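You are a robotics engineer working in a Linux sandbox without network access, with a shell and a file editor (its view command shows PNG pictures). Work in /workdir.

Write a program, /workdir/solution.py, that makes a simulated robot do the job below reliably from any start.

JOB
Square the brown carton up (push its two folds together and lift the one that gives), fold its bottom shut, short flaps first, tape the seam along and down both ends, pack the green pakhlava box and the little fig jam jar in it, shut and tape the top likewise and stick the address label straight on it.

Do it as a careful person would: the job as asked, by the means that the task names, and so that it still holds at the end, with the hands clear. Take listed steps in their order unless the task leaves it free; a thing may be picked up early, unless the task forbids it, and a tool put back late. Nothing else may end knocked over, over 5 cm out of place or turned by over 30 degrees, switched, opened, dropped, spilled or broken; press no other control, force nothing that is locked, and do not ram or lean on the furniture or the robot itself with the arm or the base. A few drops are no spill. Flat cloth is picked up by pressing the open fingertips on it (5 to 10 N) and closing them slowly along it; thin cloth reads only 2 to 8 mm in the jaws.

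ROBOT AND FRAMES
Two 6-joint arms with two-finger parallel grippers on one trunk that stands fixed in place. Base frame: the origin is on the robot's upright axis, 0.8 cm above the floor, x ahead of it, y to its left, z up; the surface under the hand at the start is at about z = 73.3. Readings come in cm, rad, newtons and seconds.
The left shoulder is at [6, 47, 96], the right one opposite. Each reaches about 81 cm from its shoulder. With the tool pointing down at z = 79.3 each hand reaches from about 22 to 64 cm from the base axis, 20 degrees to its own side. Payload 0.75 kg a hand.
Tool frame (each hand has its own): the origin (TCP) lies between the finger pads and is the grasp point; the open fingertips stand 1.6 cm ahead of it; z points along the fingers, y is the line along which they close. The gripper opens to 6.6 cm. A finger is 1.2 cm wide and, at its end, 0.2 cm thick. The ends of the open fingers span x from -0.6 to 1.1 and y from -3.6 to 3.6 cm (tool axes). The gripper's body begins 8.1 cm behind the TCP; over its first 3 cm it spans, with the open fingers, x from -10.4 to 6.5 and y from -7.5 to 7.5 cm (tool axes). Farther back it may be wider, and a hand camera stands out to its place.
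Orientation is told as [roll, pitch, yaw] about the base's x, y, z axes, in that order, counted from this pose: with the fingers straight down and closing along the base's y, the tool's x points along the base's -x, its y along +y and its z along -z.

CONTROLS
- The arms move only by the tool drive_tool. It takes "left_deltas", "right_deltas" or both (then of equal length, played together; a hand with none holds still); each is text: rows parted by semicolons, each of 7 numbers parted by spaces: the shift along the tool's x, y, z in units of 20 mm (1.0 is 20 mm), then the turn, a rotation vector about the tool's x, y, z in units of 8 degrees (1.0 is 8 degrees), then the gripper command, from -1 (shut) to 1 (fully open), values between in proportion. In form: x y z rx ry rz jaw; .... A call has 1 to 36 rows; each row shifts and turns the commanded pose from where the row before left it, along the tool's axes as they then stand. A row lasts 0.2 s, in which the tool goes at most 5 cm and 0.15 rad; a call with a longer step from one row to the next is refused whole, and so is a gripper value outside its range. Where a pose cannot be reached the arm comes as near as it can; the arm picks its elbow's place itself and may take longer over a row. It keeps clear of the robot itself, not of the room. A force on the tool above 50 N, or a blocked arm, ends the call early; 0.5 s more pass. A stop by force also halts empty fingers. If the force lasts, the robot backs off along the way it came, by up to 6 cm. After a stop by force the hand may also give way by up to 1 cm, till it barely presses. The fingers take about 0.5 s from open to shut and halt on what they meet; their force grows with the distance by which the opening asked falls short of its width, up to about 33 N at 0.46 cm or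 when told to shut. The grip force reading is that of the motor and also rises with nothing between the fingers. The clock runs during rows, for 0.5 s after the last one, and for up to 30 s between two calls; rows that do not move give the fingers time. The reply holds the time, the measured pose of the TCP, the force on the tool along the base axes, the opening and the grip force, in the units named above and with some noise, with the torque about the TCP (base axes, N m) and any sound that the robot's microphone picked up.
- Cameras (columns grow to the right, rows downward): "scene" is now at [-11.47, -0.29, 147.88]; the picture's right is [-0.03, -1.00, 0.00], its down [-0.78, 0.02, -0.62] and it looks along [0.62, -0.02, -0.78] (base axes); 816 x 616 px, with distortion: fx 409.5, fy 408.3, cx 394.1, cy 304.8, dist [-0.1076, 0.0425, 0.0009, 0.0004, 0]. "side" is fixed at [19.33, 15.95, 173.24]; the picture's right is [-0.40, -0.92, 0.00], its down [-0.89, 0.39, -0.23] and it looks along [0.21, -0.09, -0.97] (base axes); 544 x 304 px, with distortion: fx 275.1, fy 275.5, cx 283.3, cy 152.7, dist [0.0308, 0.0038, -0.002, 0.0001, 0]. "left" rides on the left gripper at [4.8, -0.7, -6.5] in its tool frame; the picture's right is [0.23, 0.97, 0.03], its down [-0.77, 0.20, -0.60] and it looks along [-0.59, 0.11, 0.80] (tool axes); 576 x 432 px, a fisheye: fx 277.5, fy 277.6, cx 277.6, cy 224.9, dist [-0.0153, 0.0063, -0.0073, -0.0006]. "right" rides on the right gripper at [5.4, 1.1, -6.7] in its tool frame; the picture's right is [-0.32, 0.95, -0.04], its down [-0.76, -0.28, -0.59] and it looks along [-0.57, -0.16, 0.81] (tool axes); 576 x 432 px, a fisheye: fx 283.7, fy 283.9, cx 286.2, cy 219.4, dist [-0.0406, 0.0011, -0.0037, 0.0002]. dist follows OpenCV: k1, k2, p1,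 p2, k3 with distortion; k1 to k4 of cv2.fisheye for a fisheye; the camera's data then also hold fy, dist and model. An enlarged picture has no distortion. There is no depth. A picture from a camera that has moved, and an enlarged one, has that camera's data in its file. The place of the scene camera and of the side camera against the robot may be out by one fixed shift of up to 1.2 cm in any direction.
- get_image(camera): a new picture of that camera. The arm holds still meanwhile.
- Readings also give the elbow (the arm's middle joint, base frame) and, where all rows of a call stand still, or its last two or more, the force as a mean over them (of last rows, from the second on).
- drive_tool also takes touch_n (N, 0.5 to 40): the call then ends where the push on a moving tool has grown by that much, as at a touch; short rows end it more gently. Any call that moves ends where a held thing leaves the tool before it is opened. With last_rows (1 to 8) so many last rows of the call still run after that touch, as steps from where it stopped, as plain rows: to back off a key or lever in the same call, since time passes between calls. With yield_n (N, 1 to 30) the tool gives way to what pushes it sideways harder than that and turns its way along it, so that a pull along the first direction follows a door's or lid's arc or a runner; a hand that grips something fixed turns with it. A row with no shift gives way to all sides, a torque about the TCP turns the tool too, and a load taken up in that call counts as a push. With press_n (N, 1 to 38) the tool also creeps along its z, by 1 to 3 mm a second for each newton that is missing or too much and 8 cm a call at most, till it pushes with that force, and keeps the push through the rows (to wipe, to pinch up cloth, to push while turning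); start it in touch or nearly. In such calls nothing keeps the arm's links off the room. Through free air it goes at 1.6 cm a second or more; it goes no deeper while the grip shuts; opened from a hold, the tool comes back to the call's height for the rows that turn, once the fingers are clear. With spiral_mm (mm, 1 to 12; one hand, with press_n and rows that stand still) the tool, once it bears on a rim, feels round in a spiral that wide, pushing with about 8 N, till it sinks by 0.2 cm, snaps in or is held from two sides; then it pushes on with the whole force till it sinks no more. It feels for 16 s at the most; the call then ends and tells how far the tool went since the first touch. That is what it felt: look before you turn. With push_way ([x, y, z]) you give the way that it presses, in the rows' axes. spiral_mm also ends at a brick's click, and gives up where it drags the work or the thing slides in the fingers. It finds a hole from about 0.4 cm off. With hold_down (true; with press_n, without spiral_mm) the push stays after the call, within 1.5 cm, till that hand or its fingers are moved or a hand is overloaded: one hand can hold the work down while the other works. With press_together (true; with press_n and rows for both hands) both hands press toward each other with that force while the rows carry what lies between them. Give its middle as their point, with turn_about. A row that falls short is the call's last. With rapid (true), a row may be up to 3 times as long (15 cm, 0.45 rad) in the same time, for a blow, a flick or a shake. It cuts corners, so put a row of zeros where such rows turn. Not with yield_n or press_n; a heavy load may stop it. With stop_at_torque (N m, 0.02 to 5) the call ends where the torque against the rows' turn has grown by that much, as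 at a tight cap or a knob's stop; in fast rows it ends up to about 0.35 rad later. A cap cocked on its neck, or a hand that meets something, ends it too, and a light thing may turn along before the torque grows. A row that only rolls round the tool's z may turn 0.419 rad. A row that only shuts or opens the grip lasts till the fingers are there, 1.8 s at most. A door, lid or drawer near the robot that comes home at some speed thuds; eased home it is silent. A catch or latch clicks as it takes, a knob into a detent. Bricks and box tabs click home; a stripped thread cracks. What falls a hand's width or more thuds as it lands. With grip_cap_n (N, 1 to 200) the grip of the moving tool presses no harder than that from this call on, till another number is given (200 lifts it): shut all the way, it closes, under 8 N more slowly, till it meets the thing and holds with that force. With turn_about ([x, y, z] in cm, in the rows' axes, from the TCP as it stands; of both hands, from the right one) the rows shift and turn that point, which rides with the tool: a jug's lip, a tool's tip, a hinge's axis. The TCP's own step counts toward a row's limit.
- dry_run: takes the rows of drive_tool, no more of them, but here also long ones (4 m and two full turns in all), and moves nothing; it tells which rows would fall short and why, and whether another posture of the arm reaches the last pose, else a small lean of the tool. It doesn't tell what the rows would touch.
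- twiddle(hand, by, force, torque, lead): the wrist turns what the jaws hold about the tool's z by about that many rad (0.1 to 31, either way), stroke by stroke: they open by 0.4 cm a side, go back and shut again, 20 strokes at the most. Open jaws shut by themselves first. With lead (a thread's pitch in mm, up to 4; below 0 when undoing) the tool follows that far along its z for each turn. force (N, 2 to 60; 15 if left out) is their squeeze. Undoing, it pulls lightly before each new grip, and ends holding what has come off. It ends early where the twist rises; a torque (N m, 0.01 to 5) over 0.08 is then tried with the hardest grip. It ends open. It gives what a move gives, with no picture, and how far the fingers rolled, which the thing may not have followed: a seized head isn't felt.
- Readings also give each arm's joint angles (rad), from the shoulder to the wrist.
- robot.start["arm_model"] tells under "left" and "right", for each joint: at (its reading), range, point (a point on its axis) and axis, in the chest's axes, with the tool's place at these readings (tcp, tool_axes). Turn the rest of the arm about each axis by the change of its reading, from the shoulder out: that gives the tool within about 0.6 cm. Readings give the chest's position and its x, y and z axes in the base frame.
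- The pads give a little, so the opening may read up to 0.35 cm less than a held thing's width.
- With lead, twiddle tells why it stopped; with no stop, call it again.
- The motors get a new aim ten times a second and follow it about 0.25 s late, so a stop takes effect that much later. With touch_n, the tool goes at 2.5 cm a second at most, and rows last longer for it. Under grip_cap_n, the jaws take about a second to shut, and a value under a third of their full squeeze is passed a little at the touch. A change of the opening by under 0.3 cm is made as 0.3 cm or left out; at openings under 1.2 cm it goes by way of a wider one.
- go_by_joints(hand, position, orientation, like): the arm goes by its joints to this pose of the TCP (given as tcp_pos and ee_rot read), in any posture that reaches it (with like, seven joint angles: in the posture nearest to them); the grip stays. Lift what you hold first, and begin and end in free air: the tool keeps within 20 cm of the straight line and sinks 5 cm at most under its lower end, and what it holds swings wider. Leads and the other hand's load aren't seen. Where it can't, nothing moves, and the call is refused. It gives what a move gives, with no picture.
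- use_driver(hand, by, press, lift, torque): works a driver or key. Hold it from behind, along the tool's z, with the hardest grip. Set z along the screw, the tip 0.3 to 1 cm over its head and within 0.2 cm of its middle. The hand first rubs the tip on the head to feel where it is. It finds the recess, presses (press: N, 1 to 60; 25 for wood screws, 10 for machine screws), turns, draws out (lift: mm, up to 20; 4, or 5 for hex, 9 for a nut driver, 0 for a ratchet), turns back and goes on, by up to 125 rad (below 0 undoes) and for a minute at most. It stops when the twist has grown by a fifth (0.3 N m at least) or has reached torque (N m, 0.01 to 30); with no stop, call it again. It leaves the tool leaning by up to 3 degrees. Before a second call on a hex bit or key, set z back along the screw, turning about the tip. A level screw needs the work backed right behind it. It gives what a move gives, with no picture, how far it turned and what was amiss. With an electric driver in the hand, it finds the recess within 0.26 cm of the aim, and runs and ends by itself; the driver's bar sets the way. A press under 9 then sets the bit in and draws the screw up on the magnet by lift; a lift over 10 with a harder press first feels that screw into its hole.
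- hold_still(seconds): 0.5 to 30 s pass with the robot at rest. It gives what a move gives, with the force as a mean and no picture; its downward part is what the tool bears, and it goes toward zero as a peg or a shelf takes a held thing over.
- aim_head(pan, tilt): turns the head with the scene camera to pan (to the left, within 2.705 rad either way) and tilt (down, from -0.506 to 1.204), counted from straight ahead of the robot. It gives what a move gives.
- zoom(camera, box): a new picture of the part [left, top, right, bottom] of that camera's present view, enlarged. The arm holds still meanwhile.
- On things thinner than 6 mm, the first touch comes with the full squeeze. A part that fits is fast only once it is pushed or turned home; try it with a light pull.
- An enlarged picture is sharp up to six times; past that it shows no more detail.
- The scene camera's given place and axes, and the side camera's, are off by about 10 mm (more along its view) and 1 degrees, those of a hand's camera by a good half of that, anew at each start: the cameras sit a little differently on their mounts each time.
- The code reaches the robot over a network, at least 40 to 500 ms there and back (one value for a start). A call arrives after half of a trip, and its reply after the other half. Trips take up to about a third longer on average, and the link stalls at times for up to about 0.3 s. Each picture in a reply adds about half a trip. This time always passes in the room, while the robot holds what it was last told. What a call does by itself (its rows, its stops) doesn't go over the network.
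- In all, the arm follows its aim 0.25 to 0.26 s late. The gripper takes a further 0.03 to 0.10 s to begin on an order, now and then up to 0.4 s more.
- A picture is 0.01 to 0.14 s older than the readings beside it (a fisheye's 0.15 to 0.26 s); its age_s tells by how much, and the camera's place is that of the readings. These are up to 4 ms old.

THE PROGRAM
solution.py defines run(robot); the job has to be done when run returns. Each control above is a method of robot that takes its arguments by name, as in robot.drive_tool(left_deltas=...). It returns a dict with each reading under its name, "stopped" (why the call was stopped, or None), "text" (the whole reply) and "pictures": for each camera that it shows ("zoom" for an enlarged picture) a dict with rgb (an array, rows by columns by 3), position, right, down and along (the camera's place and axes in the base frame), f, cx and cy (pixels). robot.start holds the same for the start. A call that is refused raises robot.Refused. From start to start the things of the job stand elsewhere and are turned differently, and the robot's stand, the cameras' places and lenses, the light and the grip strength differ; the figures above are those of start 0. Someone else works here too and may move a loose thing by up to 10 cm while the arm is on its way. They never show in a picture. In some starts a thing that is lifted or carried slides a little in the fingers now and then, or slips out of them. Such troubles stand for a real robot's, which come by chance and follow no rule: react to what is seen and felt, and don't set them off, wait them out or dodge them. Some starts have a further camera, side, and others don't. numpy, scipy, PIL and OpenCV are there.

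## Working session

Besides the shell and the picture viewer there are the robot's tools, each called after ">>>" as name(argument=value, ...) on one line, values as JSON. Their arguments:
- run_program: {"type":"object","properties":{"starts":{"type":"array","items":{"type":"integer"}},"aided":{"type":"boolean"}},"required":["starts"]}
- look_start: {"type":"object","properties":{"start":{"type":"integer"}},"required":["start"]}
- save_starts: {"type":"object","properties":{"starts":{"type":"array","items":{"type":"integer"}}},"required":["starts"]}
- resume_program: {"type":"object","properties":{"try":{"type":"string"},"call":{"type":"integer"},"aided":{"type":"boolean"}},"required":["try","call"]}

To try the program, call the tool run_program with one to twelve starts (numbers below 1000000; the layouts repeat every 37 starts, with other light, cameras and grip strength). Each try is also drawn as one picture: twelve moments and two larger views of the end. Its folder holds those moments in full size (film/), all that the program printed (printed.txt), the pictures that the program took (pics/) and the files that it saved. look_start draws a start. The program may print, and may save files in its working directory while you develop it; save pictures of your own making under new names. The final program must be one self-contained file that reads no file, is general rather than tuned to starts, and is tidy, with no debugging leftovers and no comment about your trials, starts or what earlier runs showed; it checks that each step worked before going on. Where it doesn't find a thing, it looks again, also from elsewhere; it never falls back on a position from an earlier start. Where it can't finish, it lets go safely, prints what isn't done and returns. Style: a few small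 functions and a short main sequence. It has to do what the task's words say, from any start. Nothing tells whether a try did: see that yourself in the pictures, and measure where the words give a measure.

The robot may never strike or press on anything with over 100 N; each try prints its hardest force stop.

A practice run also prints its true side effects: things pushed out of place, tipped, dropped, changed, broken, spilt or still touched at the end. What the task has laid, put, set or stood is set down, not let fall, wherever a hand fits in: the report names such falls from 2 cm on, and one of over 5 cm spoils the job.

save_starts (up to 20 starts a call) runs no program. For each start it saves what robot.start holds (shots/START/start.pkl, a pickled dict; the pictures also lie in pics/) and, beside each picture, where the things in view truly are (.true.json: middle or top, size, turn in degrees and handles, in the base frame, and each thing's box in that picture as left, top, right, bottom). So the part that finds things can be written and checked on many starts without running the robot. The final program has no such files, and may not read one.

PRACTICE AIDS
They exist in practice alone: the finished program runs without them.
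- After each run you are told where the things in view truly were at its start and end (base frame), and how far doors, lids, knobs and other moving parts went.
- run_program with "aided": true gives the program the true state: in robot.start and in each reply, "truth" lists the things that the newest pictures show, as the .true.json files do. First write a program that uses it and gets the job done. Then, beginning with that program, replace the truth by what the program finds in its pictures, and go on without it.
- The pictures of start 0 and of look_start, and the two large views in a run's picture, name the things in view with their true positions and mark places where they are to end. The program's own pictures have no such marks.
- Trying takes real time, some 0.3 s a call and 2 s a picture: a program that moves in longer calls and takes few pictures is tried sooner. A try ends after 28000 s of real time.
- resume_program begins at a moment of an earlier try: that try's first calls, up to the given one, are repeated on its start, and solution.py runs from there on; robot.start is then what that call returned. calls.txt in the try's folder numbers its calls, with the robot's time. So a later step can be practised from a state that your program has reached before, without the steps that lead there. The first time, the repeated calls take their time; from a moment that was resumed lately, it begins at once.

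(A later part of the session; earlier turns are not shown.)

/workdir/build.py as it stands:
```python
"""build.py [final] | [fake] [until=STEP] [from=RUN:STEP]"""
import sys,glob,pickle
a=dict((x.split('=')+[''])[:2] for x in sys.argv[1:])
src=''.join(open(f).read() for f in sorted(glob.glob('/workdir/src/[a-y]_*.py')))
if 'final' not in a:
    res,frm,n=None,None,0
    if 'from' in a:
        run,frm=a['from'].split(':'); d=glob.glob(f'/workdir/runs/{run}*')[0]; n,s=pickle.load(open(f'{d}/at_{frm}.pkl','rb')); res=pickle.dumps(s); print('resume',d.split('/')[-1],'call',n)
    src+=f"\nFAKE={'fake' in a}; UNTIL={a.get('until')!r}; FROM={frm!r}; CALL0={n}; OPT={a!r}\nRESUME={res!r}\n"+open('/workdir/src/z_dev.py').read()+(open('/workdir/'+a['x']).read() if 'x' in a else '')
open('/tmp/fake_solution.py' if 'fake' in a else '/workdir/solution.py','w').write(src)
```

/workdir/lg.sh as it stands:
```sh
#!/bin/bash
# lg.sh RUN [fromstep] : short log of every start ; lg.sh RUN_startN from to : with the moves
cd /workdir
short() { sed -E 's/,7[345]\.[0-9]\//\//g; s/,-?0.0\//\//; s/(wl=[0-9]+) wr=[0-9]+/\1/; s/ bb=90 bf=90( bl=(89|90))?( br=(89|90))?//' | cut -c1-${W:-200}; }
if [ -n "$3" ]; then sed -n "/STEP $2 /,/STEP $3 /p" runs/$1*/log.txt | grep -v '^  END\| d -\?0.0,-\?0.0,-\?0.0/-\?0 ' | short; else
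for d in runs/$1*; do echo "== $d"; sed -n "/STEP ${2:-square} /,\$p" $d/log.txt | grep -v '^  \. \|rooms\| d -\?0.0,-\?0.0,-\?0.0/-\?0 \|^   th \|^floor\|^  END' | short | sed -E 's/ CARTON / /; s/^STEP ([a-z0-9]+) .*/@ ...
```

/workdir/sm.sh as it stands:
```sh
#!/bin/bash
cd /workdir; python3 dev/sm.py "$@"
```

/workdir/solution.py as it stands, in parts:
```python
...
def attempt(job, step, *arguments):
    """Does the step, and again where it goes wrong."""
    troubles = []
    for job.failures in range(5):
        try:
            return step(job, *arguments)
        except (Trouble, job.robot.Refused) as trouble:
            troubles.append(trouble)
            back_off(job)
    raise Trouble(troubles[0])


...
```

>>> run_program(starts=[39,41,44,47,50,38], aided=true)

```text
start 39: the program ran to its end; ended at 1020 s after 390 calls; force stops 0; side effects: none; picture: runs/092_start39/film.png
truly, at the start (base frame, cm): brown carton middle [42.3, -3.1, 74.9], turned -74.0 degrees; green pakhlava box middle [35.7, 37.5, 76.3], turned -2.0 degrees; brown carton inside top [38.0, -4.3, 82.6], turned -74.0 degrees; little fig jam jar middle [34.0, 23.0, 77.2], turned -85.0 degrees; address label middle [51.8, 31.6, 82.3], turned -87.0 degrees; brown carton left bottom flap middle [33.1, -2.1, 75.6], turned to 0.0 degrees (shut 90.0, open 0.0); brown carton front bottom flap middle [33.7, -5.6, 74.9], turned to 0.0 degrees (shut 90.0, open 0.0); brown carton left wall middle [41.3, 0.3, 75.6], turned to 2.0 degrees (shut 90.0, open 0.0); brown carton back bottom flap middle [38.0, -20.0, 75.8], turned to 0.0 degrees (shut 90.0, open 0.0); label feeder middle [54.4, 31.8, 78.5], turned -87.0 degrees; brown carton back wall middle [46.5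, -17.5, 75.8], turned to 178.0 degrees (shut 90.0, open 0.0); brown carton left top flap middle [49.4, 2.7, 75.6], turned to 0.0 degrees (shut 90.0, open 0.0); brown carton front top flap middle [50.8, -0.6, 74.9], turned to 0.0 degrees (shut 90.0, open 0.0); brown carton back top flap middle [55.0, -15.0, 75.8], turned to 0.0 degrees (shut 90.0, open 0.0); red tape gun middle [50.8, -37.0, 77.6], turned -1.0 degrees
truly, at the end (base frame, cm): brown carton middle [44.7, -4.1, 80.0], turned -52.0 degrees; green pakhlava box middle [36.8, -5.9, 77.0], turned -52.0 degrees; brown carton inside top [38.6, -8.7, 75.5], turned -52.0 degrees; little fig jam jar middle [43.2, -14.1, 77.9], turned -94.0 degrees; address label middle [41.1, -7.5, 85.3], turned -142.0 degrees; red tape gun middle [50.9, -37.6, 77.6], turned 0.0 degrees; label feeder middle [54.4, 31.8, 78.5], turned -87.0 degrees; brown carton right top flap middle [43.0, -14.5, 84.7], turned to 90.0 degrees (shut 90.0, open 0.0); brown carton right wall middle [45.3, -17.6, 80.0], turned to 90.3 degrees (shut 90.0, open 0.0); brown carton back top flap middle [35.4, -11.0, 85.0], turned to 90.3 degrees (shut 90.0, open 0.0); brown carton back wall middle [32.4, -13.4, 80.0], turned to 89.7 degrees (shut 90.0, open 0.0); brown carton front top flap middle [41.6, -6.4, 85.0], turned to 90.3 degrees (shut 90.0, open 0.0); brown carton left top flap middle [34.0, -2.9, 84.7], turned to 90.0 degrees (shut 90.0, open 0.0); brown carton left wall middle [31.7, 0.1, 80.0], turned to 90.3 degrees (shut 90.0, open 0.0); brown carton back bottom flap middle [35.4, -11.0, 74.9], turned to 90.0 degrees (shut 90.0, open 0.0)
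truly, parts that move: brown carton left bottom flap turns from 90 (shut) to 0 (open) degrees: 0 at the start, 0 to 113.9 on the way, 89.7 at the end; brown carton front bottom flap turns from 90 (shut) to 0 (open) degrees: 0 at the start, -2.1 to 90.3 on the way, 90 at the end; brown carton left wall turns from 90 (shut) to 0 (open) degrees: 2 at the start, 2 to 135 on the way, 90.3 at the end; brown carton back bottom flap turns from 90 (shut) to 0 (open) degrees: 0 at the start, -2.8 to 90.3 on the way, 90 at the end; brown carton back wall turns from 90 (shut) to 0 (open) degrees: 178 at the start, 45 to 178 on the way, 89.7 at the end; brown carton left top flap turns from 90 (shut) to 0 (open) degrees: 0 at the start, 0 to 117.9 on the way, 90 at the end; brown carton front top flap turns from 90 (shut) to 0 (open) degrees: 0 at the start, -35.7 to 90.3 on the way, 90.3 at the end; brown carton back top flap turns from 90 (shut) to 0 (open) degrees: 0 at the start, -33.6 to 90.3 on the way, 90.3 at the end

start 41: the program ran to its end; ended at 1005 s after 388 calls; force stops 0; side effects: none; picture: runs/092_start41/film.png
truly, at the start (base frame, cm): brown carton middle [44.1, -4.7, 73.7], turned -77.0 degrees; green pakhlava box middle [38.1, 22.9, 75.2], turned 15.0 degrees; brown carton inside top [39.7, -5.7, 81.3], turned -77.0 degrees; little fig jam jar middle [43.4, 16.3, 75.9], turned -79.0 degrees; address label middle [53.4, 21.8, 81.0], turned -97.0 degrees; brown carton left bottom flap middle [35.0, -3.1, 74.3], turned to 0.0 degrees (shut 90.0, open 0.0); brown carton front bottom flap middle [35.4, -6.7, 73.7], turned to 0.0 degrees (shut 90.0, open 0.0); brown carton left wall middle [43.3, -1.3, 74.3], turned to 2.0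 degrees (shut 90.0, open 0.0); label feeder middle [56.0, 21.5, 77.2], turned -97.0 degrees; brown carton back bottom flap middle [38.7, -21.3, 74.6], turned to 0.0 degrees (shut 90.0, open 0.0); brown carton back wall middle [47.3, -19.4, 74.6], turned to 178.0 degrees (shut 90.0, open 0.0); brown carton left top flap middle [51.6, 0.5, 74.3], turned to 0.0 degrees (shut 90.0, open 0.0); brown carton front top flap middle [52.8, -2.8, 73.7], turned to 0.0 degrees (shut 90.0, open 0.0); brown carton back top flap middle [56.0, -17.4, 74.6], turned to 0.0 degrees (shut 90.0, open 0.0)
truly, at the end (base frame, cm): brown carton middle [49.7, -7.8, 78.7], turned -56.0 degrees; green pakhlava box middle [41.4, -8.8, 75.9], turned -56.0 degrees; brown carton inside top [43.4, -12.1, 74.3], turned -56.0 degrees; little fig jam jar middle [47.4, -17.8, 76.6], turned 13.0 degrees; address label middle [45.6, -11.5, 84.0], turned -146.0 degrees; brown carton right top flap middle [47.5, -18.2, 83.4], turned to 90.0 degrees (shut 90.0, open 0.0); brown carton back top flap middle [40.2, -14.4, 83.8], turned to 90.2 degrees (shut 90.0, open 0.0); brown carton right wall middle [49.7, -21.4, 78.7], turned to 89.8 degrees (shut 90.0, open 0.0); label feeder middle [56.0, 21.5, 77.2], turned -97.0 degrees; red tape gun middle [56.1, -45.6, 76.4], turned 25.0 degrees; brown carton back wall middle [37.0, -16.5, 78.7], turned to 90.2 degrees (shut 90.0, open 0.0); brown carton front top flap middle [46.5, -10.0, 83.8], turned to 90.3 degrees (shut 90.0, open 0.0); brown carton left top flap middle [39.2, -6.1, 83.4], turned to 90.0 degrees (shut 90.0, open 0.0); brown carton back bottom flap middle [40.2, -14.4, 73.7], turned to 90.0 degrees (shut 90.0, open 0.0); brown carton front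 bottom flap middle [46.5, -10.0, 73.7], turned to 90.0 degrees (shut 90.0, open 0.0); brown carton left wall middle [37.0, -2.9, 78.7], turned to 89.8 degrees (shut 90.0, open 0.0)
truly, parts that move: brown carton left bottom flap turns from 90 (shut) to 0 (open) degrees: 0 at the start, 0 to 112.2 on the way, 89.7 at the end; brown carton front bottom flap turns from 90 (shut) to 0 (open) degrees: 0 at the start, -0.7 to 90.3 on the way, 90 at the end; brown carton left wall turns from 90 (shut) to 0 (open) degrees: 2 at the start, 2 to 135 on the way, 89.8 at the end; brown carton back bottom flap turns from 90 (shut) to 0 (open) degrees: 0 at the start, -0.6 to 90.3 on the way, 90 at the end; brown carton back wall turns from 90 (shut) to 0 (open) degrees: 178 at the start, 45 to 178 on the way, 90.2 at the end; brown carton left top flap turns from 90 (shut) to 0 (open) degrees: 0 at the start, 0 to 117.5 on the way, 90 at the end; brown carton front top flap turns from 90 (shut) to 0 (open) degrees: 0 at the start, -35.2 to 90.3 on the way, 90.3 at the end; brown carton back top flap turns from 90 (shut) to 0 (open) degrees: 0 at the start, -33.9 to 90.3 on the way, 90.2 at the end

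start 44: the program ran to its end; ended at 543 s after 161 calls; force stops 0; side effects: none; picture: runs/092_start44/film.png
truly, at the start (base frame, cm): brown carton middle [40.5, -2.8, 73.3], turned -82.0 degrees; green pakhlava box middle [43.0, 35.0, 74.8], turned -2.0 degrees; brown carton inside top [36.1, -3.4, 81.0], turned -82.0 degrees; little fig jam jar middle [39.4, 21.6, 75.8], turned -87.0 degrees; address label middle [59.7, 35.5, 80.6], turned -117.0 degrees; brown carton left bottom flap middle [31.6, -0.4, 74.0], turned to 0.0 degrees (shut 90.0, open 0.0); brown carton front bottom flap middle [31.7, -3.9, 73.3], turned to 0.0 degrees (shut 90.0, open 0.0); label feeder middle [62.0, 34.3, 76.9], turned -117.0 degrees; brown carton left wall middle [40.0, 0.7, 74.0], turned to 2.0 degrees (shut 90.0, open 0.0); brown carton back bottom flap middle [33.7, -18.8, 74.2], turned to 0.0 degrees (shut 90.0, open 0.0); brown carton left top flap middle [48.5, 1.9, 74.0], turned to 0.0 degrees (shut 90.0, open 0.0); brown carton back wall middle [42.5, -17.6, 74.2], turned to 178.0 degrees (shut 90.0, open 0.0); brown carton front top flap middle [49.3, -1.6, 73.3], turned to 0.0 degrees (shut 90.0, open 0.0); brown carton back top flap middle [51.3, -16.4, 74.2], turned to 0.0 degrees (shut 90.0, open 0.0)
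truly, at the end (base frame, cm): brown carton middle [36.5, 3.7, 73.3], turned -79.0 degrees; green pakhlava box middle [43.0, 35.0, 74.8], turned -2.0 degrees; brown carton inside top [32.1, 2.9, 81.0], turned -79.0 degrees; little fig jam jar middle [39.9, 22.0, 75.8], turned -84.0 degrees; address label middle [59.7, 35.5, 80.6], turned -117.0 degrees; brown carton left top flap middle [43.9, 10.3, 78.1], turned to 0.3 degrees (shut 90.0, open 0.0); red tape gun middle [54.9, -49.5, 76.0], turned 50.0 degrees; brown carton left wall middle [35.6, 8.7, 78.1], turned to 36.3 degrees (shut 90.0, open 0.0); label feeder middle [62.0, 34.3, 76.9], turned -117.0 degrees; brown carton right wall middle [39.7, -13.1, 77.8], turned to 36.3 degrees (shut 90.0, open 0.0); brown carton back wall middle [38.8, -8.1, 82.6], turned to 143.7 degrees (shut 90.0, open 0.0); brown carton right bottom flap middle [31.4, -14.7, 77.8], turned to -0.1 degrees (shut 90.0, open 0.0); brown carton back bottom flap middle [30.0, -9.8, 82.6], turned to 0.3 degrees (shut 90.0, open 0.0); brown carton left bottom flap middle [27.2, 7.1, 78.1], turned to 0.3 degrees (shut 90.0, open 0.0); brown carton right top flap middle [48.1, -11.5, 77.8], turned to 0.1 degrees (shut 90.0, open 0.0); brown carton back top flap middle [47.5, -6.5, 82.6], turned to 0.2 degrees (shut 90.0, open 0.0)
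truly, parts that move: brown carton left bottom flap turns from 90 (shut) to 0 (open) degrees: 0 at the start, 0 to 0.3 on the way, 0.3 at the end; brown carton front bottom flap turns from 90 (shut) to 0 (open) degrees: 0 at the start, 0 to 0.3 on the way, 0.1 at the end; brown carton left wall turns from 90 (shut) to 0 (open) degrees: 2 at the start, 2 to 90.1 on the way, 36.3 at the end; brown carton back bottom flap turns from 90 (shut) to 0 (open) degrees: 0 at the start, 0 to 0.3 on the way, 0.3 at the end; brown carton left top flap turns from 90 (shut) to 0 (open) degrees: 0 at the start, 0 to 0.3 on the way, 0.3 at the end; brown carton back wall turns from 90 (shut) to 0 (open) degrees: 178 at the start, 89.9 to 178 on the way, 143.7 at the end; brown carton front top flap turns from 90 (shut) to 0 (open) degrees: 0 at the start, 0 to 0.3 on the way, 0.3 at the end; brown carton back top flap turns from 90 (shut) to 0 (open) degrees: 0 at the start, 0 to 0.2 on the way, 0.2 at the end

start 47: the program ran to its end; ended at 1036 s after 382 calls; force stops 0; side effects: none; picture: runs/092_start47/film.png
truly, at the start (base frame, cm): brown carton middle [39.6, -3.4, 74.8], turned -69.0 degrees; green pakhlava box middle [35.1, 33.6, 76.3], turned -26.0 degrees; brown carton inside top [35.4, -5.0, 82.5], turned -69.0 degrees; little fig jam jar middle [33.6, 25.4, 77.3], turned -101.0 degrees; address label middle [53.6, 29.5, 82.2], turned -85.0 degrees; brown carton left wall middle [38.4, -0.1, 75.5], turned to 2.0 degrees (shut 90.0, open 0.0); brown carton left bottom flap middle [30.4, -3.1, 75.5], turned to 0.0 degrees (shut 90.0, open 0.0); brown carton front bottom flap middle [31.3, -6.6, 74.8], turned to 0.0 degrees (shut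 90.0, open 0.0); brown carton left top flap middle [46.3, 2.8, 75.5], turned to 0.0 degrees (shut 90.0, open 0.0); brown carton front top flap middle [47.9, -0.3, 74.8], turned to 0.0 degrees (shut 90.0, open 0.0); label feeder middle [56.2, 29.7, 78.4], turned -85.0 degrees; brown carton back wall middle [44.9, -17.5, 75.7], turned to 178.0 degrees (shut 90.0, open 0.0); brown carton back bottom flap middle [36.6, -20.6, 75.7], turned to 0.0 degrees (shut 90.0, open 0.0); brown carton back top flap middle [53.2, -14.3, 75.7], turned to 0.0 degrees (shut 90.0, open 0.0)
truly, at the end (base frame, cm): brown carton middle [46.4, -6.6, 79.9], turned -57.0 degrees; green pakhlava box middle [38.1, -8.1, 76.9], turned -57.0 degrees; brown carton inside top [40.0, -10.8, 75.4], turned -57.0 degrees; little fig jam jar middle [43.6, -16.5, 78.0], turned -38.0 degrees; address label middle [42.7, -10.4, 85.2], turned -144.0 degrees; brown carton right top flap middle [44.0, -17.0, 84.6], turned to 90.0 degrees (shut 90.0, open 0.0); label feeder middle [56.2, 29.7, 78.4], turned -85.0 degrees; brown carton right wall middle [46.1, -20.2, 79.9], turned to 89.8 degrees (shut 90.0, open 0.0); red tape gun middle [54.7, -42.0, 77.6], turned 31.0 degrees; brown carton back top flap middle [36.8, -13.0, 84.9], turned to 90.2 degrees (shut 90.0, open 0.0); brown carton back wall middle [33.6, -15.1, 79.9], turned to 90.2 degrees (shut 90.0, open 0.0); brown carton front top flap middle [43.2, -8.7, 84.9], turned to 90.3 degrees (shut 90.0, open 0.0); brown carton left top flap middle [36.0, -4.7, 84.6], turned to 90.0 degrees (shut 90.0, open 0.0); brown carton back bottom flap middle [36.8, -13.0, 74.8], turned to 90.0 degrees (shut 90.0, open 0.0); brown carton left wall middle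 [33.9, -1.5, 79.9], turned to 89.8 degrees (shut 90.0, open 0.0); brown carton front bottom flap middle [43.2, -8.7, 74.8], turned to 90.0 degrees (shut 90.0, open 0.0)
truly, parts that move: brown carton left wall turns from 90 (shut) to 0 (open) degrees: 2 at the start, 2 to 135 on the way, 89.8 at the end; brown carton left bottom flap turns from 90 (shut) to 0 (open) degrees: 0 at the start, 0 to 116.2 on the way, 89.7 at the end; brown carton front bottom flap turns from 90 (shut) to 0 (open) degrees: 0 at the start, -0.9 to 90.3 on the way, 90 at the end; brown carton left top flap turns from 90 (shut) to 0 (open) degrees: 0 at the start, 0 to 116.7 on the way, 90 at the end; brown carton front top flap turns from 90 (shut) to 0 (open) degrees: 0 at the start, -41.4 to 90.3 on the way, 90.3 at the end; brown carton back wall turns from 90 (shut) to 0 (open) degrees: 178 at the start, 45 to 178 on the way, 90.2 at the end; brown carton back bottom flap turns from 90 (shut) to 0 (open) degrees: 0 at the start, 0 to 90.3 on the way, 90 at the end; brown carton back top flap turns from 90 (shut) to 0 (open) degrees: 0 at the start, -33.5 to 90.3 on the way, 90.2 at the end

start 50: the program ran to its end; ended at 963 s after 376 calls; force stops 0; side effects: none; picture: runs/092_start50/film.png
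truly, at the start (base frame, cm): brown carton middle [47.1, -12.5, 74.9], turned -80.0 degrees; green pakhlava box middle [45.2, 28.7, 76.5], turned -8.0 degrees; brown carton inside top [42.7, -13.3, 82.6], turned -80.0 degrees; little fig jam jar middle [46.3, 12.4, 77.3], turned -118.0 degrees; address label middle [58.4, 23.8, 82.2], turned -89.0 degrees; brown carton left bottom flap middle [38.1, -10.6, 75.6], turned to 0.0 degrees (shut 90.0, open 0.0); brown carton front bottom flap middle [38.4, -14.1, 74.9], turned to 0.0 degrees (shut 90.0, open 0.0); brown carton left wall middle [46.5, -9.1, 75.6], turned to 2.0 degrees (shut 90.0, open 0.0); brown carton back bottom flap middle [41.0, -28.9, 75.8], turned to 0.0 degrees (shut 90.0, open 0.0); brown carton left top flap middle [54.9, -7.6, 75.6], turned to 0.0 degrees (shut 90.0, open 0.0); brown carton back wall middle [49.8, -27.3, 75.8], turned to 178.0 degrees (shut 90.0, open 0.0); brown carton front top flap middle [55.9, -11.0, 74.9], turned to 0.0 degrees (shut 90.0, open 0.0); label feeder middle [61.0, 23.8, 78.5], turned -89.0 degrees
truly, at the end (base frame, cm): brown carton middle [49.4, -7.6, 80.0], turned -55.0 degrees; green pakhlava box middle [41.1, -8.7, 77.2], turned -56.0 degrees; brown carton inside top [43.1, -12.0, 75.5], turned -55.0 degrees; little fig jam jar middle [47.3, -17.7, 78.0], turned -70.0 degrees; address label middle [45.3, -11.2, 85.2], turned -144.0 degrees; brown carton right top flap middle [47.3, -18.1, 84.6], turned to 90.0 degrees (shut 90.0, open 0.0); brown carton back top flap middle [39.9, -14.2, 85.0], turned to 90.2 degrees (shut 90.0, open 0.0); brown carton right wall middle [49.4, -21.2, 80.0], turned to 89.9 degrees (shut 90.0, open 0.0); brown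 carton back wall middle [36.8, -16.4, 80.0], turned to 90.1 degrees (shut 90.0, open 0.0); brown carton front top flap middle [46.2, -9.8, 85.0], turned to 90.3 degrees (shut 90.0, open 0.0); label feeder middle [61.0, 23.8, 78.5], turned -89.0 degrees; red tape gun middle [55.9, -51.7, 77.6], turned -15.0 degrees; brown carton left top flap middle [38.9, -6.0, 84.6], turned to 90.0 degrees (shut 90.0, open 0.0); brown carton back bottom flap middle [39.9, -14.2, 74.9], turned to 90.0 degrees (shut 90.0, open 0.0); brown carton front bottom flap middle [46.2, -9.8, 74.9], turned to 90.0 degrees (shut 90.0, open 0.0); brown carton left wall middle [36.7, -2.8, 80.0], turned to 89.9 degrees (shut 90.0, open 0.0)
truly, parts that move: brown carton left bottom flap turns from 90 (shut) to 0 (open) degrees: 0 at the start, 0 to 113.5 on the way, 89.7 at the end; brown carton front bottom flap turns from 90 (shut) to 0 (open) degrees: 0 at the start, -1 to 90.3 on the way, 90 at the end; brown carton left wall turns from 90 (shut) to 0 (open) degrees: 2 at the start, 2 to 135 on the way, 89.9 at the end; brown carton back bottom flap turns from 90 (shut) to 0 (open) degrees: 0 at the start, -0.2 to 90.3 on the way, 90 at the end; brown carton left top flap turns from 90 (shut) to 0 (open) degrees: 0 at the start, 0 to 112.7 on the way, 90 at the end; brown carton back wall turns from 90 (shut) to 0 (open) degrees: 178 at the start, 45 to 178 on the way, 90.1 at the end; brown carton front top flap turns from 90 (shut) to 0 (open) degrees: 0 at the start, -37.6 to 90.3 on the way, 90.3 at the end; brown carton back top flap turns from 90 (shut) to 0 (open) degrees: 0 at the start, -34.5 to 90.3 on the way, 90.2 at the end

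start 38: the program ran to its end; ended at 1521 s after 511 calls; force stops 0; side effects: none; picture: runs/092_start38/film.png
truly, at the start (base frame, cm): brown carton middle [42.8, -10.7, 73.9], turned -57.0 degrees; green pakhlava box middle [35.9, 30.3, 75.5], turned 13.0 degrees; brown carton inside top [39.1, -13.1, 81.6], turned -57.0 degrees; little fig jam jar middle [33.2, 11.1, 76.3], turned -67.0 degrees; address label middle [51.0, 21.2, 81.3], turned -85.0 degrees; label feeder middle [53.6, 21.4, 77.5], turned -85.0 degrees; brown carton left bottom flap middle [33.8, -12.4, 74.6], turned to 0.0 degrees (shut 90.0, open 0.0); brown carton front bottom flap middle [35.4, -15.6, 73.9], turned to 0.0 degrees (shut 90.0, open 0.0); brown carton left wall middle [40.9, -7.7, 74.6], turned to 2.0 degrees (shut 90.0, open 0.0); brown carton left top flap middle [48.0, -3.1, 74.6], turned to 0.0 degrees (shut 90.0, open 0.0); brown carton back bottom flap middle [43.7, -28.1, 74.8], turned to 0.0 degrees (shut 90.0, open 0.0); brown carton front top flap middle [50.2, -5.8, 73.9], turned to 0.0 degrees (shut 90.0, open 0.0); brown carton back wall middle [51.1, -23.2, 74.8], turned to 178.0 degrees (shut 90.0, open 0.0); brown carton back top flap middle [58.5, -18.3, 74.8], turned to 0.0 degrees (shut 90.0, open 0.0)
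truly, at the end (base frame, cm): brown carton middle [48.3, -9.1, 79.0], turned -56.0 degrees; green pakhlava box middle [40.0, -10.1, 76.2], turned -56.0 degrees; brown carton inside top [41.9, -13.4, 74.5], turned -56.0 degrees; little fig jam jar middle [46.2, -19.2, 77.0], turned -80.0 degrees; address label middle [43.9, -12.6, 84.2], turned -148.0 degrees; brown carton right top flap middle [46.0, -19.5, 83.7], turned to 90.0 degrees (shut 90.0, open 0.0); brown carton back top flap middle [38.6, -15.5, 84.0], turned to 90.2 degrees (shut 90.0, open 0.0); brown carton right wall middle [48.1, -22.7, 79.0], turned to 90.1 degrees (shut 90.0, open 0.0); label feeder middle [53.6, 21.4, 77.5], turned -85.0 degrees; red tape gun middle [55.8, -45.6, 76.6], turned -24.0 degrees; brown carton back wall middle [35.5, -17.6, 79.0], turned to 89.9 degrees (shut 90.0, open 0.0); brown carton front top flap middle [45.1, -11.2, 84.0], turned to 90.3 degrees (shut 90.0, open 0.0); brown carton left top flap middle [37.8, -7.3, 83.7], turned to 90.0 degrees (shut 90.0, open 0.0); brown carton back bottom flap middle [38.6, -15.5, 73.9], turned to 90.0 degrees (shut 90.0, open 0.0); brown carton front bottom flap middle [45.1, -11.2, 73.9], turned to 90.0 degrees (shut 90.0, open 0.0); brown carton left wall middle [35.7, -4.1, 79.0], turned to 90.1 degrees (shut 90.0, open 0.0)
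truly, parts that move: brown carton left bottom flap turns from 90 (shut) to 0 (open) degrees: 0 at the start, 0 to 116.2 on the way, 89.7 at the end; brown carton front bottom flap turns from 90 (shut) to 0 (open) degrees: 0 at the start, 0 to 90.3 on the way, 90 at the end; brown carton left wall turns from 90 (shut) to 0 (open) degrees: 2 at the start, 2 to 135 on the way, 90.1 at the end; brown carton left top flap turns from 90 (shut) to 0 (open) degrees: 0 at the start, 0 to 117 on the way, 90 at the end; brown carton back bottom flap turns from 90 (shut) to 0 (open) degrees: 0 at the start, -0.8 to 90.3 on the way, 90 at the end; brown carton front top flap turns from 90 (shut) to 0 (open) degrees: 0 at the start, -42.3 to 90.3 on the way, 90.3 at the end; brown carton back wall turns from 90 (shut) to 0 (open) degrees: 178 at the start, 45 to 178 on the way, 89.9 at the end; brown carton back top flap turns from 90 (shut) to 0 (open) degrees: 0 at the start, -32.2 to 90.3 on the way, 90.2 at the end
```

```bash
cd /workdir; ./sm.sh 092
```

```text
== 092_start38 work 43.0,-16.0/-59 pack 35.8,-4.0/-59 edge 26.8,-5.0/5 table 73.73 | q b1.69 j1.26 l1.55 g0.88 c0.94 tape 0.2 err b0.2 j0.2 l0.2 g0.7 c4.7
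   views t1@92 carton s 0.41; t3@199 carton s 0.6
   moved t2@189 carton -1.2,-4.5/-1
    no tape at 8; ttape: RETRY the tape does not cover the seam; no tape at 8; ttape: RETRY the tape does not cover the seam; no tape at -11; ttape: RETRY the tape does not run down both ends; no tape at -11; ttape: RETRY the tape does not run down both ends; LABEL 0.5,0.3,-2.1 0.99; press: DONE 510 t=1517
== 092_start39 work 38.5,-10.0/-53 pack 33.7,-3.6/-53 edge 26.5,-5.0/3 table 74.75 | q b1.68 j1.46 l1.46 g1.17 c1.03 tape 0.22 err b1.2 j1.0 l1.1 g0.9 c4.7
   views t1@105 carton s 0.62; t3@217 carton s 0.56
   moved square@78 carton -3.5,-1.0/3; t2@207 carton -1.1,-4.4/-1
    square: RETRY the carton did not open; LABEL -0.1,0.5,0.6 0.98; press: DONE 389 t=1018
== 092_start41 work 43.0,-14.0/-59 pack 35.8,-2.0/-59 edge 28.9,-5.0/3 table 73.37 | q b1.68 j1.68 l1.59 g1.19 c0.72 tape 0.23 err b0.4 j0.6 l0.8 g1.4 c5.1
   views t1@93 carton s 0.51
   moved t2@195 carton -1.2,-4.7/0; t3@205 carton 1.3,5.3/1; ttape@345 gun 2.4,0.9/-0
    ttape: RETRY stopped in row 8 (right hand): the held thing left the tool; LABEL 0.3,0.5,-0.4 0.90; press: DONE 387 t=1002
== 092_start44 work 43.0,-14.0/-59 pack 35.8,-2.0/-59 edge 28.7,-5.0/0 table 73.34 | q b1.81 j1.86 l1.47 g1.18 c0.84 tape 9 err b1.4 j1.5 l2.3 g1.8 c4.8
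   moved square@84 carton 4.0,-0.4/0; square@102 carton -6.6,0.4/1; square@120 carton -6.3,-0.2/-0; square@138 carton -6.4,-0.2/1; square@156 carton -5.7,4.1/-1
    square: RETRY the carton did not stay square; square: RETRY the carton did not stay square; square: RETRY the carton did not stay square; square: RETRY the carton did not stay square; square: RETRY the carton did not stay square; square: FAILED square Trouble(Trouble('the carton did not stay square')) [('attempt', 1456)]
== 092_start47 work 40.0,-12.0/-56 pack 34.4,-3.7/-56 edge 26.2,-5.0/6 table 74.78 | q b1.52 j1.57 l1.33 g1.06 c1.08 tape 0.22 err b1.1 j1.2 l1.6 g1.3 c5.4
   views t1@91 carton s 0.51; t3@214 carton s 0.61
   moved btape@175 gun -1.0,-3.1/42; t2@204 carton -1.2,-4.7/-2
    btape: RETRY stopped in row 36 (right hand): the held thing left the tool; LABEL -0.0,0.9,1.5 0.99; press: DONE 381 t=1033
== 092_start50 work 43.0,-14.0/-59 pack 36.8,-3.7/-59 edge 31.9,-5.0/1 table 74.99 | q b1.66 j1.14 l1.2 g0.97 c0.95 tape 0.2 err b1.1 j0.9 l0.8 g1.2 c5.2
   views t1@90 carton s 0.64; t3@199 carton s 0.5; jar@233 jar s 0.92; jar@235 jar s 0.64; jar@237 jar l 1.46; jar@239 jar s 0.69; jar@240 jar l 1.14
   moved t2@189 carton -1.1,-5.0/0; back@261 carton 12.0,0.4/4
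    back: RETRY a pose was out of reach; LABEL 0.3,0.5,0.1 0.98; press: DONE 375 t=961
```

```bash
cd /workdir; grep CAL runs/092_start44/log.txt runs/092_start38/log.txt; W=170 ./lg.sh 092_start44 square xx | grep -v chord | head -48
```

```text
runs/092_start44/log.txt:CAL cam -0.92,1.45,0.14,-0.70,0.50,0.69 -1.71,0.05,0.02,3.32,0.72,1.59 -0.97,-0.03,0.10,1.90,2.49,1.37
runs/092_start38/log.txt:CAL cam 0.16,-0.04,-0.69,0.13,0.32,-1.35 -0.47,0.00,-0.11,1.47,0.05,-4.13 -0.38,-0.16,0.01,2.02,0.15,-2.66
STEP square 65 t=133
  . 68 travel:395 l e=-0.1,-0.3,0.0 r0 F=-6,6,1 w0.0 r e=-0.0,0.1,0.1 r0 F=9,2,-4 w3.5
  . 70 open_carton:1074 l e=-0.3,0.0,-0.0 r1 F=-7,6,14 w0.0 r e=-0.1,0.0,-0.1 r0 F=-4,-1,10 w3.5
  rooms best_drift 10 3.1,2.8,4.5,5.9
  . 71 open_carton:1077 r e=0.1,-0.0,-0.0 r0 F=-5,-2,2 w3.5
  . 72 open_to:1066 l e=-0.3,0.1,-0.0 r1 F=-3,12,19 w0.0 r e=-0.1,0.2,-0.1 r1 F=7,-4,-7 w3.6
  . 73 open_to:1066 l e=-0.3,0.0,-0.1 r0 F=-9,22,24 w0.0 r e=-0.2,0.2,0.0 r1 F=5,-13,-7 w3.7
  . 74 open_to:1066 l e=-0.2,-0.1,-0.0 r0 F=-8,21,19 w0.0 r e=-0.1,0.3,0.2 r1 F=10,-12,-5 w3.7
  . 75 open_to:1066 l e=-0.1,-0.2,-0.0 r1 F=-7,17,13 w0.0 r e=-0.2,0.2,0.2 r1 F=2,-13,-2 w3.7
  . 76 open_to:1066 l e=0.2,0.2,-0.3 r1 F=8,-4,-8 w3.0 r e=0.2,-0.2,-0.2 r1 F=-0,-4,14 w3.3
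  . 77 bend_past_square:1096 l e=-1.2,0.9,-2.9 r4 F=1,-2,4 w3.0 heard: thud
  . 78 bend_past_square:1098 r e=-0.4,-0.6,-1.6 r2 F=1,1,3 w3.5
  . 79 rise:973 l e=0.0,0.0,-0.2 r0 F=8,-7,-2 w3.0
  . 80 bend_past_square:1100 r e=-0.4,-0.3,-0.9 r1 F=-6,-4,3 w3.5
  . 81 bend_past_square:1101
  . 82 bend_past_square:1102 r e=0.0,0.0,-0.1 r0 F=8,3,-4 w3.5
  . 83 rise:973 r e=0.0,-0.1,-0.2 r0 F=0,1,-5 w3.5
  84 SEE carton s q1.32 40.9,-17.1/-82 d 4.0,-0.4/0 v 31 err -0.7,-0.2/0.1 wl=33
RETRY the carton did not stay square
  . 85 rise:973 l e=-0.1,-0.0,-0.2 r0 F=1,-1,-5 w3.0
  . 86 rise:973 r e=0.1,-0.1,-0.1 r0 F=0,0,-6 w3.5
  . 89 travel:395 l e=0.2,0.0,0.1 r0 F=-8,8,2 w0.0 r e=-0.1,-0.1,0.3 r0 F=2,-0,3 w3.5
  90 SEE carton s q1.34 40.8,-17.0/-82 d -0.1,-0.1/0 v 31 err -0.8,-0.1/0.4 wl=33
  . 91 open_carton:1074 l e=-0.1,0.2,0.0 r0 F=-4,6,16 w0.0 r e=-0.2,-0.2,-0.2 r0 F=-4,-2,7 w3.5
  rooms best_drift 2 3.3,2.9,6.5,6.4
  . 92 open_carton:1077 r e=-0.1,-0.4,-0.0 r0 F=7,-1,-5 w3.5
  . 93 open_to:1066 l e=-1.3,-1.4,0.1 r2 F=-1,1,-2 w0.0 r e=-1.3,2.4,0.1 r3 F=4,-1,-5 w3.5
  . 94 open_to:1066 l e=0.7,0.7,-0.4 r1 F=5,3,-7 w3.0 r e=0.8,-2.1,-1.0 r3 F=1,-9,5 w3.4
  . 95 bend_past_square:1096 l e=-1.2,0.7,-3.0 r4 F=1,-2,3 w3.0
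  . 96 bend_past_square:1098 r e=-0.5,-0.8,-1.5 r2 F=1,0,3 w3.5
  . 97 rise:973 l e=0.1,0.2,-0.1 r0 F=8,-8,-2 w3.0
  . 98 bend_past_square:1100 r e=-0.4,-0.4,-0.8 r1 F=-6,-5,2 w3.5
  . 99 bend_past_square:1101
  . 100 bend_past_square:1102 r e=-0.1,-0.0,-0.1 r1 F=9,4,-4 w3.5
  . 101 rise:973 r e=-0.0,-0.0,-0.1 r0 F=0,0,-5 w3.5
  102 SEE carton s q0.87 39.5,-5.6/-81 d -6.6,0.4/1 v 31 err -0.1,-0.2/-0.1 wl=36
RETRY the carton did not stay square
  . 103 rise:973 l e=-0.0,0.1,-0.1 r0 F=-0,-1,-5 w3.0
  . 104 rise:973 r e=0.0,0.1,-0.2 r0 F=0,-0,-5 w3.5
  105 SEE carton s q1.03 39.2,-5.6/-81 d -0.1,-0.3/0 v 32 err -0.3,-0.1/0.3 wl=36
  106 SEE carton s q1.03 39.1,-5.6/-81 d -0.0,-0.1/-0 v 32 err -0.4,-0.1/0.0 wl=36
  . 107 travel:395 l e=0.2,0.0,0.0 r0 F=2,-1,3 w0.0 r e=0.0,-0.1,0.1 r0 F=2,-0,4 w3.5
  108 SEE carton s q1.02 39.2,-5.6/-81 d 0.0,0.1/0 v 32 err -0.3,-0.1/0.3 wl=36
  . 109 open_carton:1074 l e=-0.2,0.1,-0.0 r0 F=-0,2,14 w0.0 r e=-0.3,-0.2,-0.2 r1 F=-6,-3,10 w3.5
  rooms best_drift 12 3.1,2.7,4.0,7.3
  . 110 open_carton:1077 r e=-0.0,-0.2,-0.1 r0 F=-6,-2,3 w3.5
  . 111 open_to:1066 l e=-0.1,-0.3,0.0 r0 F=-6,13,10 w0.0 r e=-1.8,2.3,0.0 r3 F=2,-0,-5 w3.5
  . 112 open_to:1066 l e=0.8,0.7,-0.3 r1 F=5,1,-3 w3.0 r e=0.7,-2.2,-1.4 r3 F=-4,-11,4 w3.4
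```

```bash
cd /workdir && grep -B7 -A5 "held thing left" runs/092_start41/log.txt runs/092_start47/log.txt -h | cut -c1-190; ls runs/092_start44/film
```

```text
  . 337 roll:1274 l e=0.1,0.6,-0.6 r3 F=-4,5,23 w5.2 r e=-0.2,-0.3,0.1 r2 F=-2,16,-8 w2.2 heard: snap
    roller -12.1,-0.2,-3.7 q 80,32,92,85,-57,-98
  . 338 roll:1274 l e=0.2,0.6,-0.5 r2 F=1,4,24 w5.3 r e=-0.2,-0.1,-0.1 r1 F=5,10,-4 w2.2
    roller -0.4,-0.2,7.6 q 58,-0,110,92,-31,-101
  . 339 lay_tape:1302 l e=0.3,0.2,0.0 r0 F=-13,8,0 w5.0
  . 340 travel:395 r e=0.0,-0.2,0.1 r1 F=-10,-1,-4 w2.2
  . 341 travel:395 r e=-0.0,-0.2,0.0 r0 F=-10,1,-4 w2.2
  . 342 set_down:1244 r e=0.0,0.0,0.0 r0 F=1,1,2 w0.0 stopped in row 8 (right hand): the held thing left the tool; the commanded pose is now the measured one
RETRY stopped in row 8 (right hand): the held thing left the tool; the commanded pose is now the measured one
  . 343 rise:973 l e=0.2,-0.0,1.3 r2 F=1,-1,-4 w5.0
  . 344 rise:973 r e=0.2,0.1,0.6 r1 F=-0,1,-5 w0.0
  345 SEE gun s q1.25 56.8,-46.4,73.4/24 d 2.4,0.9,0.0/-0 v 100,100 err -0.9,0.1/-0.5 
  . 346 travel:395 r e=0.1,0.1,0.8 r1 F=-8,2,1 w5.5
  . 347 settle:417 r e=-0.0,0.1,-0.2 r0 F=-1,0,2 w5.5
--
  . 168 roll:1274 l e=-0.1,0.2,-0.6 r3 F=-3,0,19 w5.2 r e=-0.2,-0.3,-0.1 r1 F=-3,17,-5 w2.2
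    roller -12.4,-0.5,-4.1 q 87,27,84,-83,64,60
  . 169 roll:1274 l e=-0.1,0.2,-0.6 r3 F=-1,-0,18 w5.2 r e=-0.5,-0.1,0.1 r1 F=-4,16,-4 w2.2 heard: snap
    roller -12.5,-0.6,-3.9 q 85,22,88,-82,60,65
  . 170 roll:1274 l e=-0.1,0.2,-0.6 r3 F=-6,6,18 w5.2 r e=0.1,-0.0,-0.1 r1 F=4,9,-1 w2.2
    roller -0.2,0.0,7.6 q 61,-6,98,-59,38,45
  . 171 lay_tape:1302 l e=0.0,-0.0,0.1 r0 F=-10,8,-1 w5.0
  . 172 travel:395 r e=0.0,0.0,0.0 r0 F=-0,0,-1 w0.0 heard: thud stopped in row 36 (right hand): the held thing left the tool; the commanded pose is now the measured one
RETRY stopped in row 36 (right hand): the held thing left the tool; the commanded pose is now the measured one
  . 173 rise:973 l e=0.2,0.1,1.1 r1 F=1,-1,-4 w5.0
  . 174 rise:973 r e=0.5,-0.1,0.9 r1 F=1,-0,-5 w0.0
  175 SEE gun s q1.07 54.4,-49.6,74.8/75 d -1.0,-3.1,0.0/42 v 100,100 err -0.9,0.8/1.2 
  . 176 travel:395 r e=0.6,-0.1,1.0 r1 F=-9,3,0 w5.5
  . 177 settle:417 r e=-0.1,0.0,-0.3 r0 F=2,-0,3 w5.5
00_0s.png
01_20s.png
02_44s.png
03_78s.png
04_101s.png
05_127s.png
06_170s.png
07_219s.png
08_284s.png
09_363s.png
10_442s.png
11_543s.png
```

```bash
cd /workdir && grep -h "gun: grip" runs/092_start41/log.txt runs/092_start47/log.txt runs/092_start38/log.txt | tr '\n' ';'; grep -h chord runs/092_start44/log.txt | tr '\n' ';' ; for f in runs/08[78]*/log.txt runs/092*/log.txt; do grep -m1 -B2 bend_past $f | grep -v chord | cut -d' ' -f6- | cut -c1-75| tr '\n' '|'; echo; done; python3 build.py from=092_start44:square until=t1 trace=square; sed -i 's/for job.failures in range(5)/for job.failures in range(2)/' solution.py
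```

```text
  gun: grip -3.8,-1.8,0.8 dip 73;  gun: grip -4.0,-1.8,0.9 dip 72;  gun: grip -3.2,-1.8,1.2 dip 69;  gun: grip -3.4,-1.8,1.4 dip 70;  gun: grip -3.0,-1.8,1.3 dip 45;  gun: grip -5.7,-1.8,1.4 dip 45;  gun: grip -5.5,-1.8,1.5 dip 45;  gun: grip -4.9,-1.8,1.3 dip 45;  gun: grip -4.9,-1.8,1.4 dip 45;  gun: grip -3.8,-1.8,1.4 dip 45;    chord 36.94;    chord 36.88;    chord 36.70;    chord 35.93;    chord 26.81;    chord 32.23;    chord 28.53;    chord 33.01;    chord 28.26;    chord 33.13;    chord 28.48;    chord 32.53;    chord 28.10;l e=0.6,0.1,0.1 r1 F=8,-0,-1 w3.0 r e=0.1,-0.1,-0.2 r0 F=-5,-5,19 w3.3|l e=-0.4,-0.0,-0.1 r1 F=3,2,24 w2.9|
l e=-0.0,-0.1,-0.1 r0 F=7,-7,-6 w3.0 r e=-0.1,0.4,-0.2 r0 F=-4,-3,19 w3.3|l e=-0.4,0.0,-0.1 r1 F=2,0,23 w2.9|
l e=-0.2,0.0,-0.4 r1 F=4,-2,-6 w3.0 r e=0.1,-0.2,-0.1 r1 F=-5,-4,12 w3.4|l e=-0.5,0.1,-0.0 r1 F=2,2,20 w3.0|
l e=0.2,0.3,-0.4 r1 F=7,-8,-8 w3.0 r e=-0.0,-0.3,0.1 r1 F=1,-4,19 w3.3|l e=-0.4,0.1,0.1 r1 F=3,-4,23 w3.0|
l e=0.1,0.1,-0.4 r0 F=6,-3,-6 w3.0 r e=0.1,-0.1,0.1 r1 F=-7,-5,21 w3.3|l e=-0.2,0.1,-0.1 r1 F=2,1,22 w3.0|
l e=-0.1,0.0,-0.2 r1 F=7,-4,-7 w3.0 r e=0.0,-0.1,-0.2 r0 F=-5,-5,15 w3.4|l e=-0.2,0.3,-0.1 r1 F=1,-0,21 w2.9|
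l e=-0.2,0.2,-0.4 r1 F=4,-6,-8 w3.0 r e=0.1,0.1,-0.1 r1 F=8,-0,14 w3.4|l e=-0.3,0.2,0.1 r2 F=-1,-0,21 w3.0|
l e=-0.1,0.1,-0.1 r1 F=2,2,0 w3.0 r e=-0.0,0.1,-0.1 r0 F=-7,-5,20 w3.3|l e=-0.4,0.1,-0.2 r1 F=-1,5,22 w3.0|
l e=0.2,0.0,0.1 r0 F=1,1,2 w3.0 r e=-0.0,0.2,-0.1 r0 F=-5,-4,17 w3.3|l e=-0.4,0.3,-0.2 r1 F=-0,4,20 w3.0|
l e=0.0,0.2,-0.3 r1 F=9,-5,-7 w3.0 r e=-0.1,0.3,-0.2 r1 F=-8,-4,11 w3.4|l e=-0.6,0.0,-0.0 r1 F=4,-3,21 w3.0|
l e=0.3,0.2,-0.0 r0 F=1,1,3 w3.0 r e=0.1,-0.2,-0.2 r0 F=-5,-5,19 w3.2|l e=-0.2,0.0,0.1 r1 F=1,3,22 w2.9|
l e=-0.1,0.1,-0.3 r1 F=6,-7,-9 w2.9 r e=-0.1,-0.2,-0.1 r1 F=4,-2,16 w3.3|l e=-0.3,0.3,0.1 r1 F=1,-2,23 w3.0|
l e=0.2,0.1,0.1 r0 F=2,0,-1 w2.8 r e=0.1,-0.0,-0.4 r1 F=-2,-3,8 w3.4|l e=-0.6,0.1,0.0 r1 F=-1,3,21 w2.8|
l e=-0.1,0.1,-0.6 r1 F=9,-8,-8 w2.9 r e=-0.2,-0.2,-0.0 r1 F=6,-1,14 w3.4|l e=-0.5,0.1,-0.1 r1 F=0,2,20 w2.8|
l e=0.2,0.2,-0.3 r1 F=8,-4,-8 w3.0 r e=0.2,-0.2,-0.2 r1 F=-0,-4,14 w3.3|l e=-1.2,0.9,-2.9 r4 F=1,-2,4 w3.0 heard: thud|
l e=0.2,0.2,-0.1 r0 F=1,3,1 w3.0 r e=0.2,-0.2,-0.2 r1 F=-1,-4,12 w3.4|l e=-0.3,-0.1,-0.1 r1 F=-1,4,23 w3.0|
l e=-0.0,0.1,-0.4 r0 F=10,-8,-7 w3.0 r e=0.3,0.3,-0.1 r1 F=7,-0,11 w3.4|l e=-0.3,0.2,-0.1 r1 F=8,-6,21 w3.0|
resume 092_start44 call 65
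```

>>> resume_program(try="092_start44", call=65, aided=true)

```text
start 44: the program ran to its end; ended at 314 s after 76 calls; force stops 0; side effects: none; picture: runs/093_start44/film.png
truly, at the start (base frame, cm): brown carton middle [40.5, -2.8, 73.3], turned -82.0 degrees; green pakhlava box middle [43.0, 35.0, 74.8], turned -2.0 degrees; brown carton inside top [36.1, -3.4, 81.0], turned -82.0 degrees; little fig jam jar middle [39.4, 21.6, 75.8], turned -87.0 degrees; address label middle [59.7, 35.5, 80.6], turned -117.0 degrees; brown carton left bottom flap middle [31.6, -0.4, 74.0], turned to 0.0 degrees (shut 90.0, open 0.0); brown carton front bottom flap middle [31.7, -3.9, 73.3], turned to 0.0 degrees (shut 90.0, open 0.0); label feeder middle [62.0, 34.3, 76.9], turned -117.0 degrees; brown carton left wall middle [40.0, 0.7, 74.0], turned to 2.0 degrees (shut 90.0, open 0.0); brown carton back bottom flap middle [33.7, -18.8, 74.2], turned to 0.0 degrees (shut 90.0, open 0.0); brown carton left top flap middle [48.5, 1.9, 74.0], turned to 0.0 degrees (shut 90.0, open 0.0); brown carton back wall middle [42.5, -17.6, 74.2], turned to 178.0 degrees (shut 90.0, open 0.0); brown carton front top flap middle [49.3, -1.6, 73.3], turned to 0.0 degrees (shut 90.0, open 0.0); brown carton back top flap middle [51.3, -16.4, 74.2], turned to 0.0 degrees (shut 90.0, open 0.0)
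truly, at the end (base frame, cm): brown carton middle [38.0, -0.8, 73.3], turned -80.0 degrees; green pakhlava box middle [43.0, 35.0, 74.8], turned -2.0 degrees; brown carton inside top [33.6, -1.6, 81.0], turned -80.0 degrees; little fig jam jar middle [39.4, 21.6, 75.8], turned -87.0 degrees; address label middle [59.7, 35.5, 80.6], turned -117.0 degrees; red tape gun middle [54.9, -49.5, 76.0], turned 50.0 degrees; brown carton back wall middle [40.1, -12.6, 82.7], turned to 143.2 degrees (shut 90.0, open 0.0); brown carton right wall middle [41.0, -17.7, 77.8], turned to 36.8 degrees (shut 90.0, open 0.0); brown carton back bottom flap middle [31.4, -14.2, 82.7], turned to 0.2 degrees (shut 90.0, open 0.0); brown carton right bottom flap middle [32.6, -19.1, 77.9], turned to 0.5 degrees (shut 90.0, open 0.0); label feeder middle [62.0, 34.3, 76.9], turned -117.0 degrees; brown carton back top flap middle [48.9, -11.1, 82.7], turned to 0.1 degrees (shut 90.0, open 0.0); brown carton right top flap middle [49.4, -16.2, 77.9], turned to 0.5 degrees (shut 90.0, open 0.0); brown carton left top flap middle [45.5, 5.7, 78.1], turned to 0.2 degrees (shut 90.0, open 0.0); brown carton left wall middle [37.1, 4.2, 78.1], turned to 36.8 degrees (shut 90.0, open 0.0); brown carton left bottom flap middle [28.8, 2.7, 78.1], turned to 0.3 degrees (shut 90.0, open 0.0)
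truly, parts that move: brown carton left bottom flap turns from 90 (shut) to 0 (open) degrees: 0 at the start, 0 to 0.3 on the way, 0.3 at the end; brown carton front bottom flap turns from 90 (shut) to 0 (open) degrees: 0 at the start, 0 to 0.2 on the way, 0.2 at the end; brown carton left wall turns from 90 (shut) to 0 (open) degrees: 2 at the start, 2 to 90.1 on the way, 36.8 at the end; brown carton back bottom flap turns from 90 (shut) to 0 (open) degrees: 0 at the start, 0 to 0.2 on the way, 0.2 at the end; brown carton left top flap turns from 90 (shut) to 0 (open) degrees: 0 at the start, 0 to 0.2 on the way, 0.2 at the end; brown carton back wall turns from 90 (shut) to 0 (open) degrees: 178 at the start, 89.9 to 178 on the way, 143.2 at the end; brown carton front top flap turns from 90 (shut) to 0 (open) degrees: 0 at the start, 0 to 0.2 on the way, 0.2 at the end; brown carton back top flap turns from 90 (shut) to 0 (open) degrees: 0 at the start, 0 to 0.1 on the way, 0.1 at the end
```

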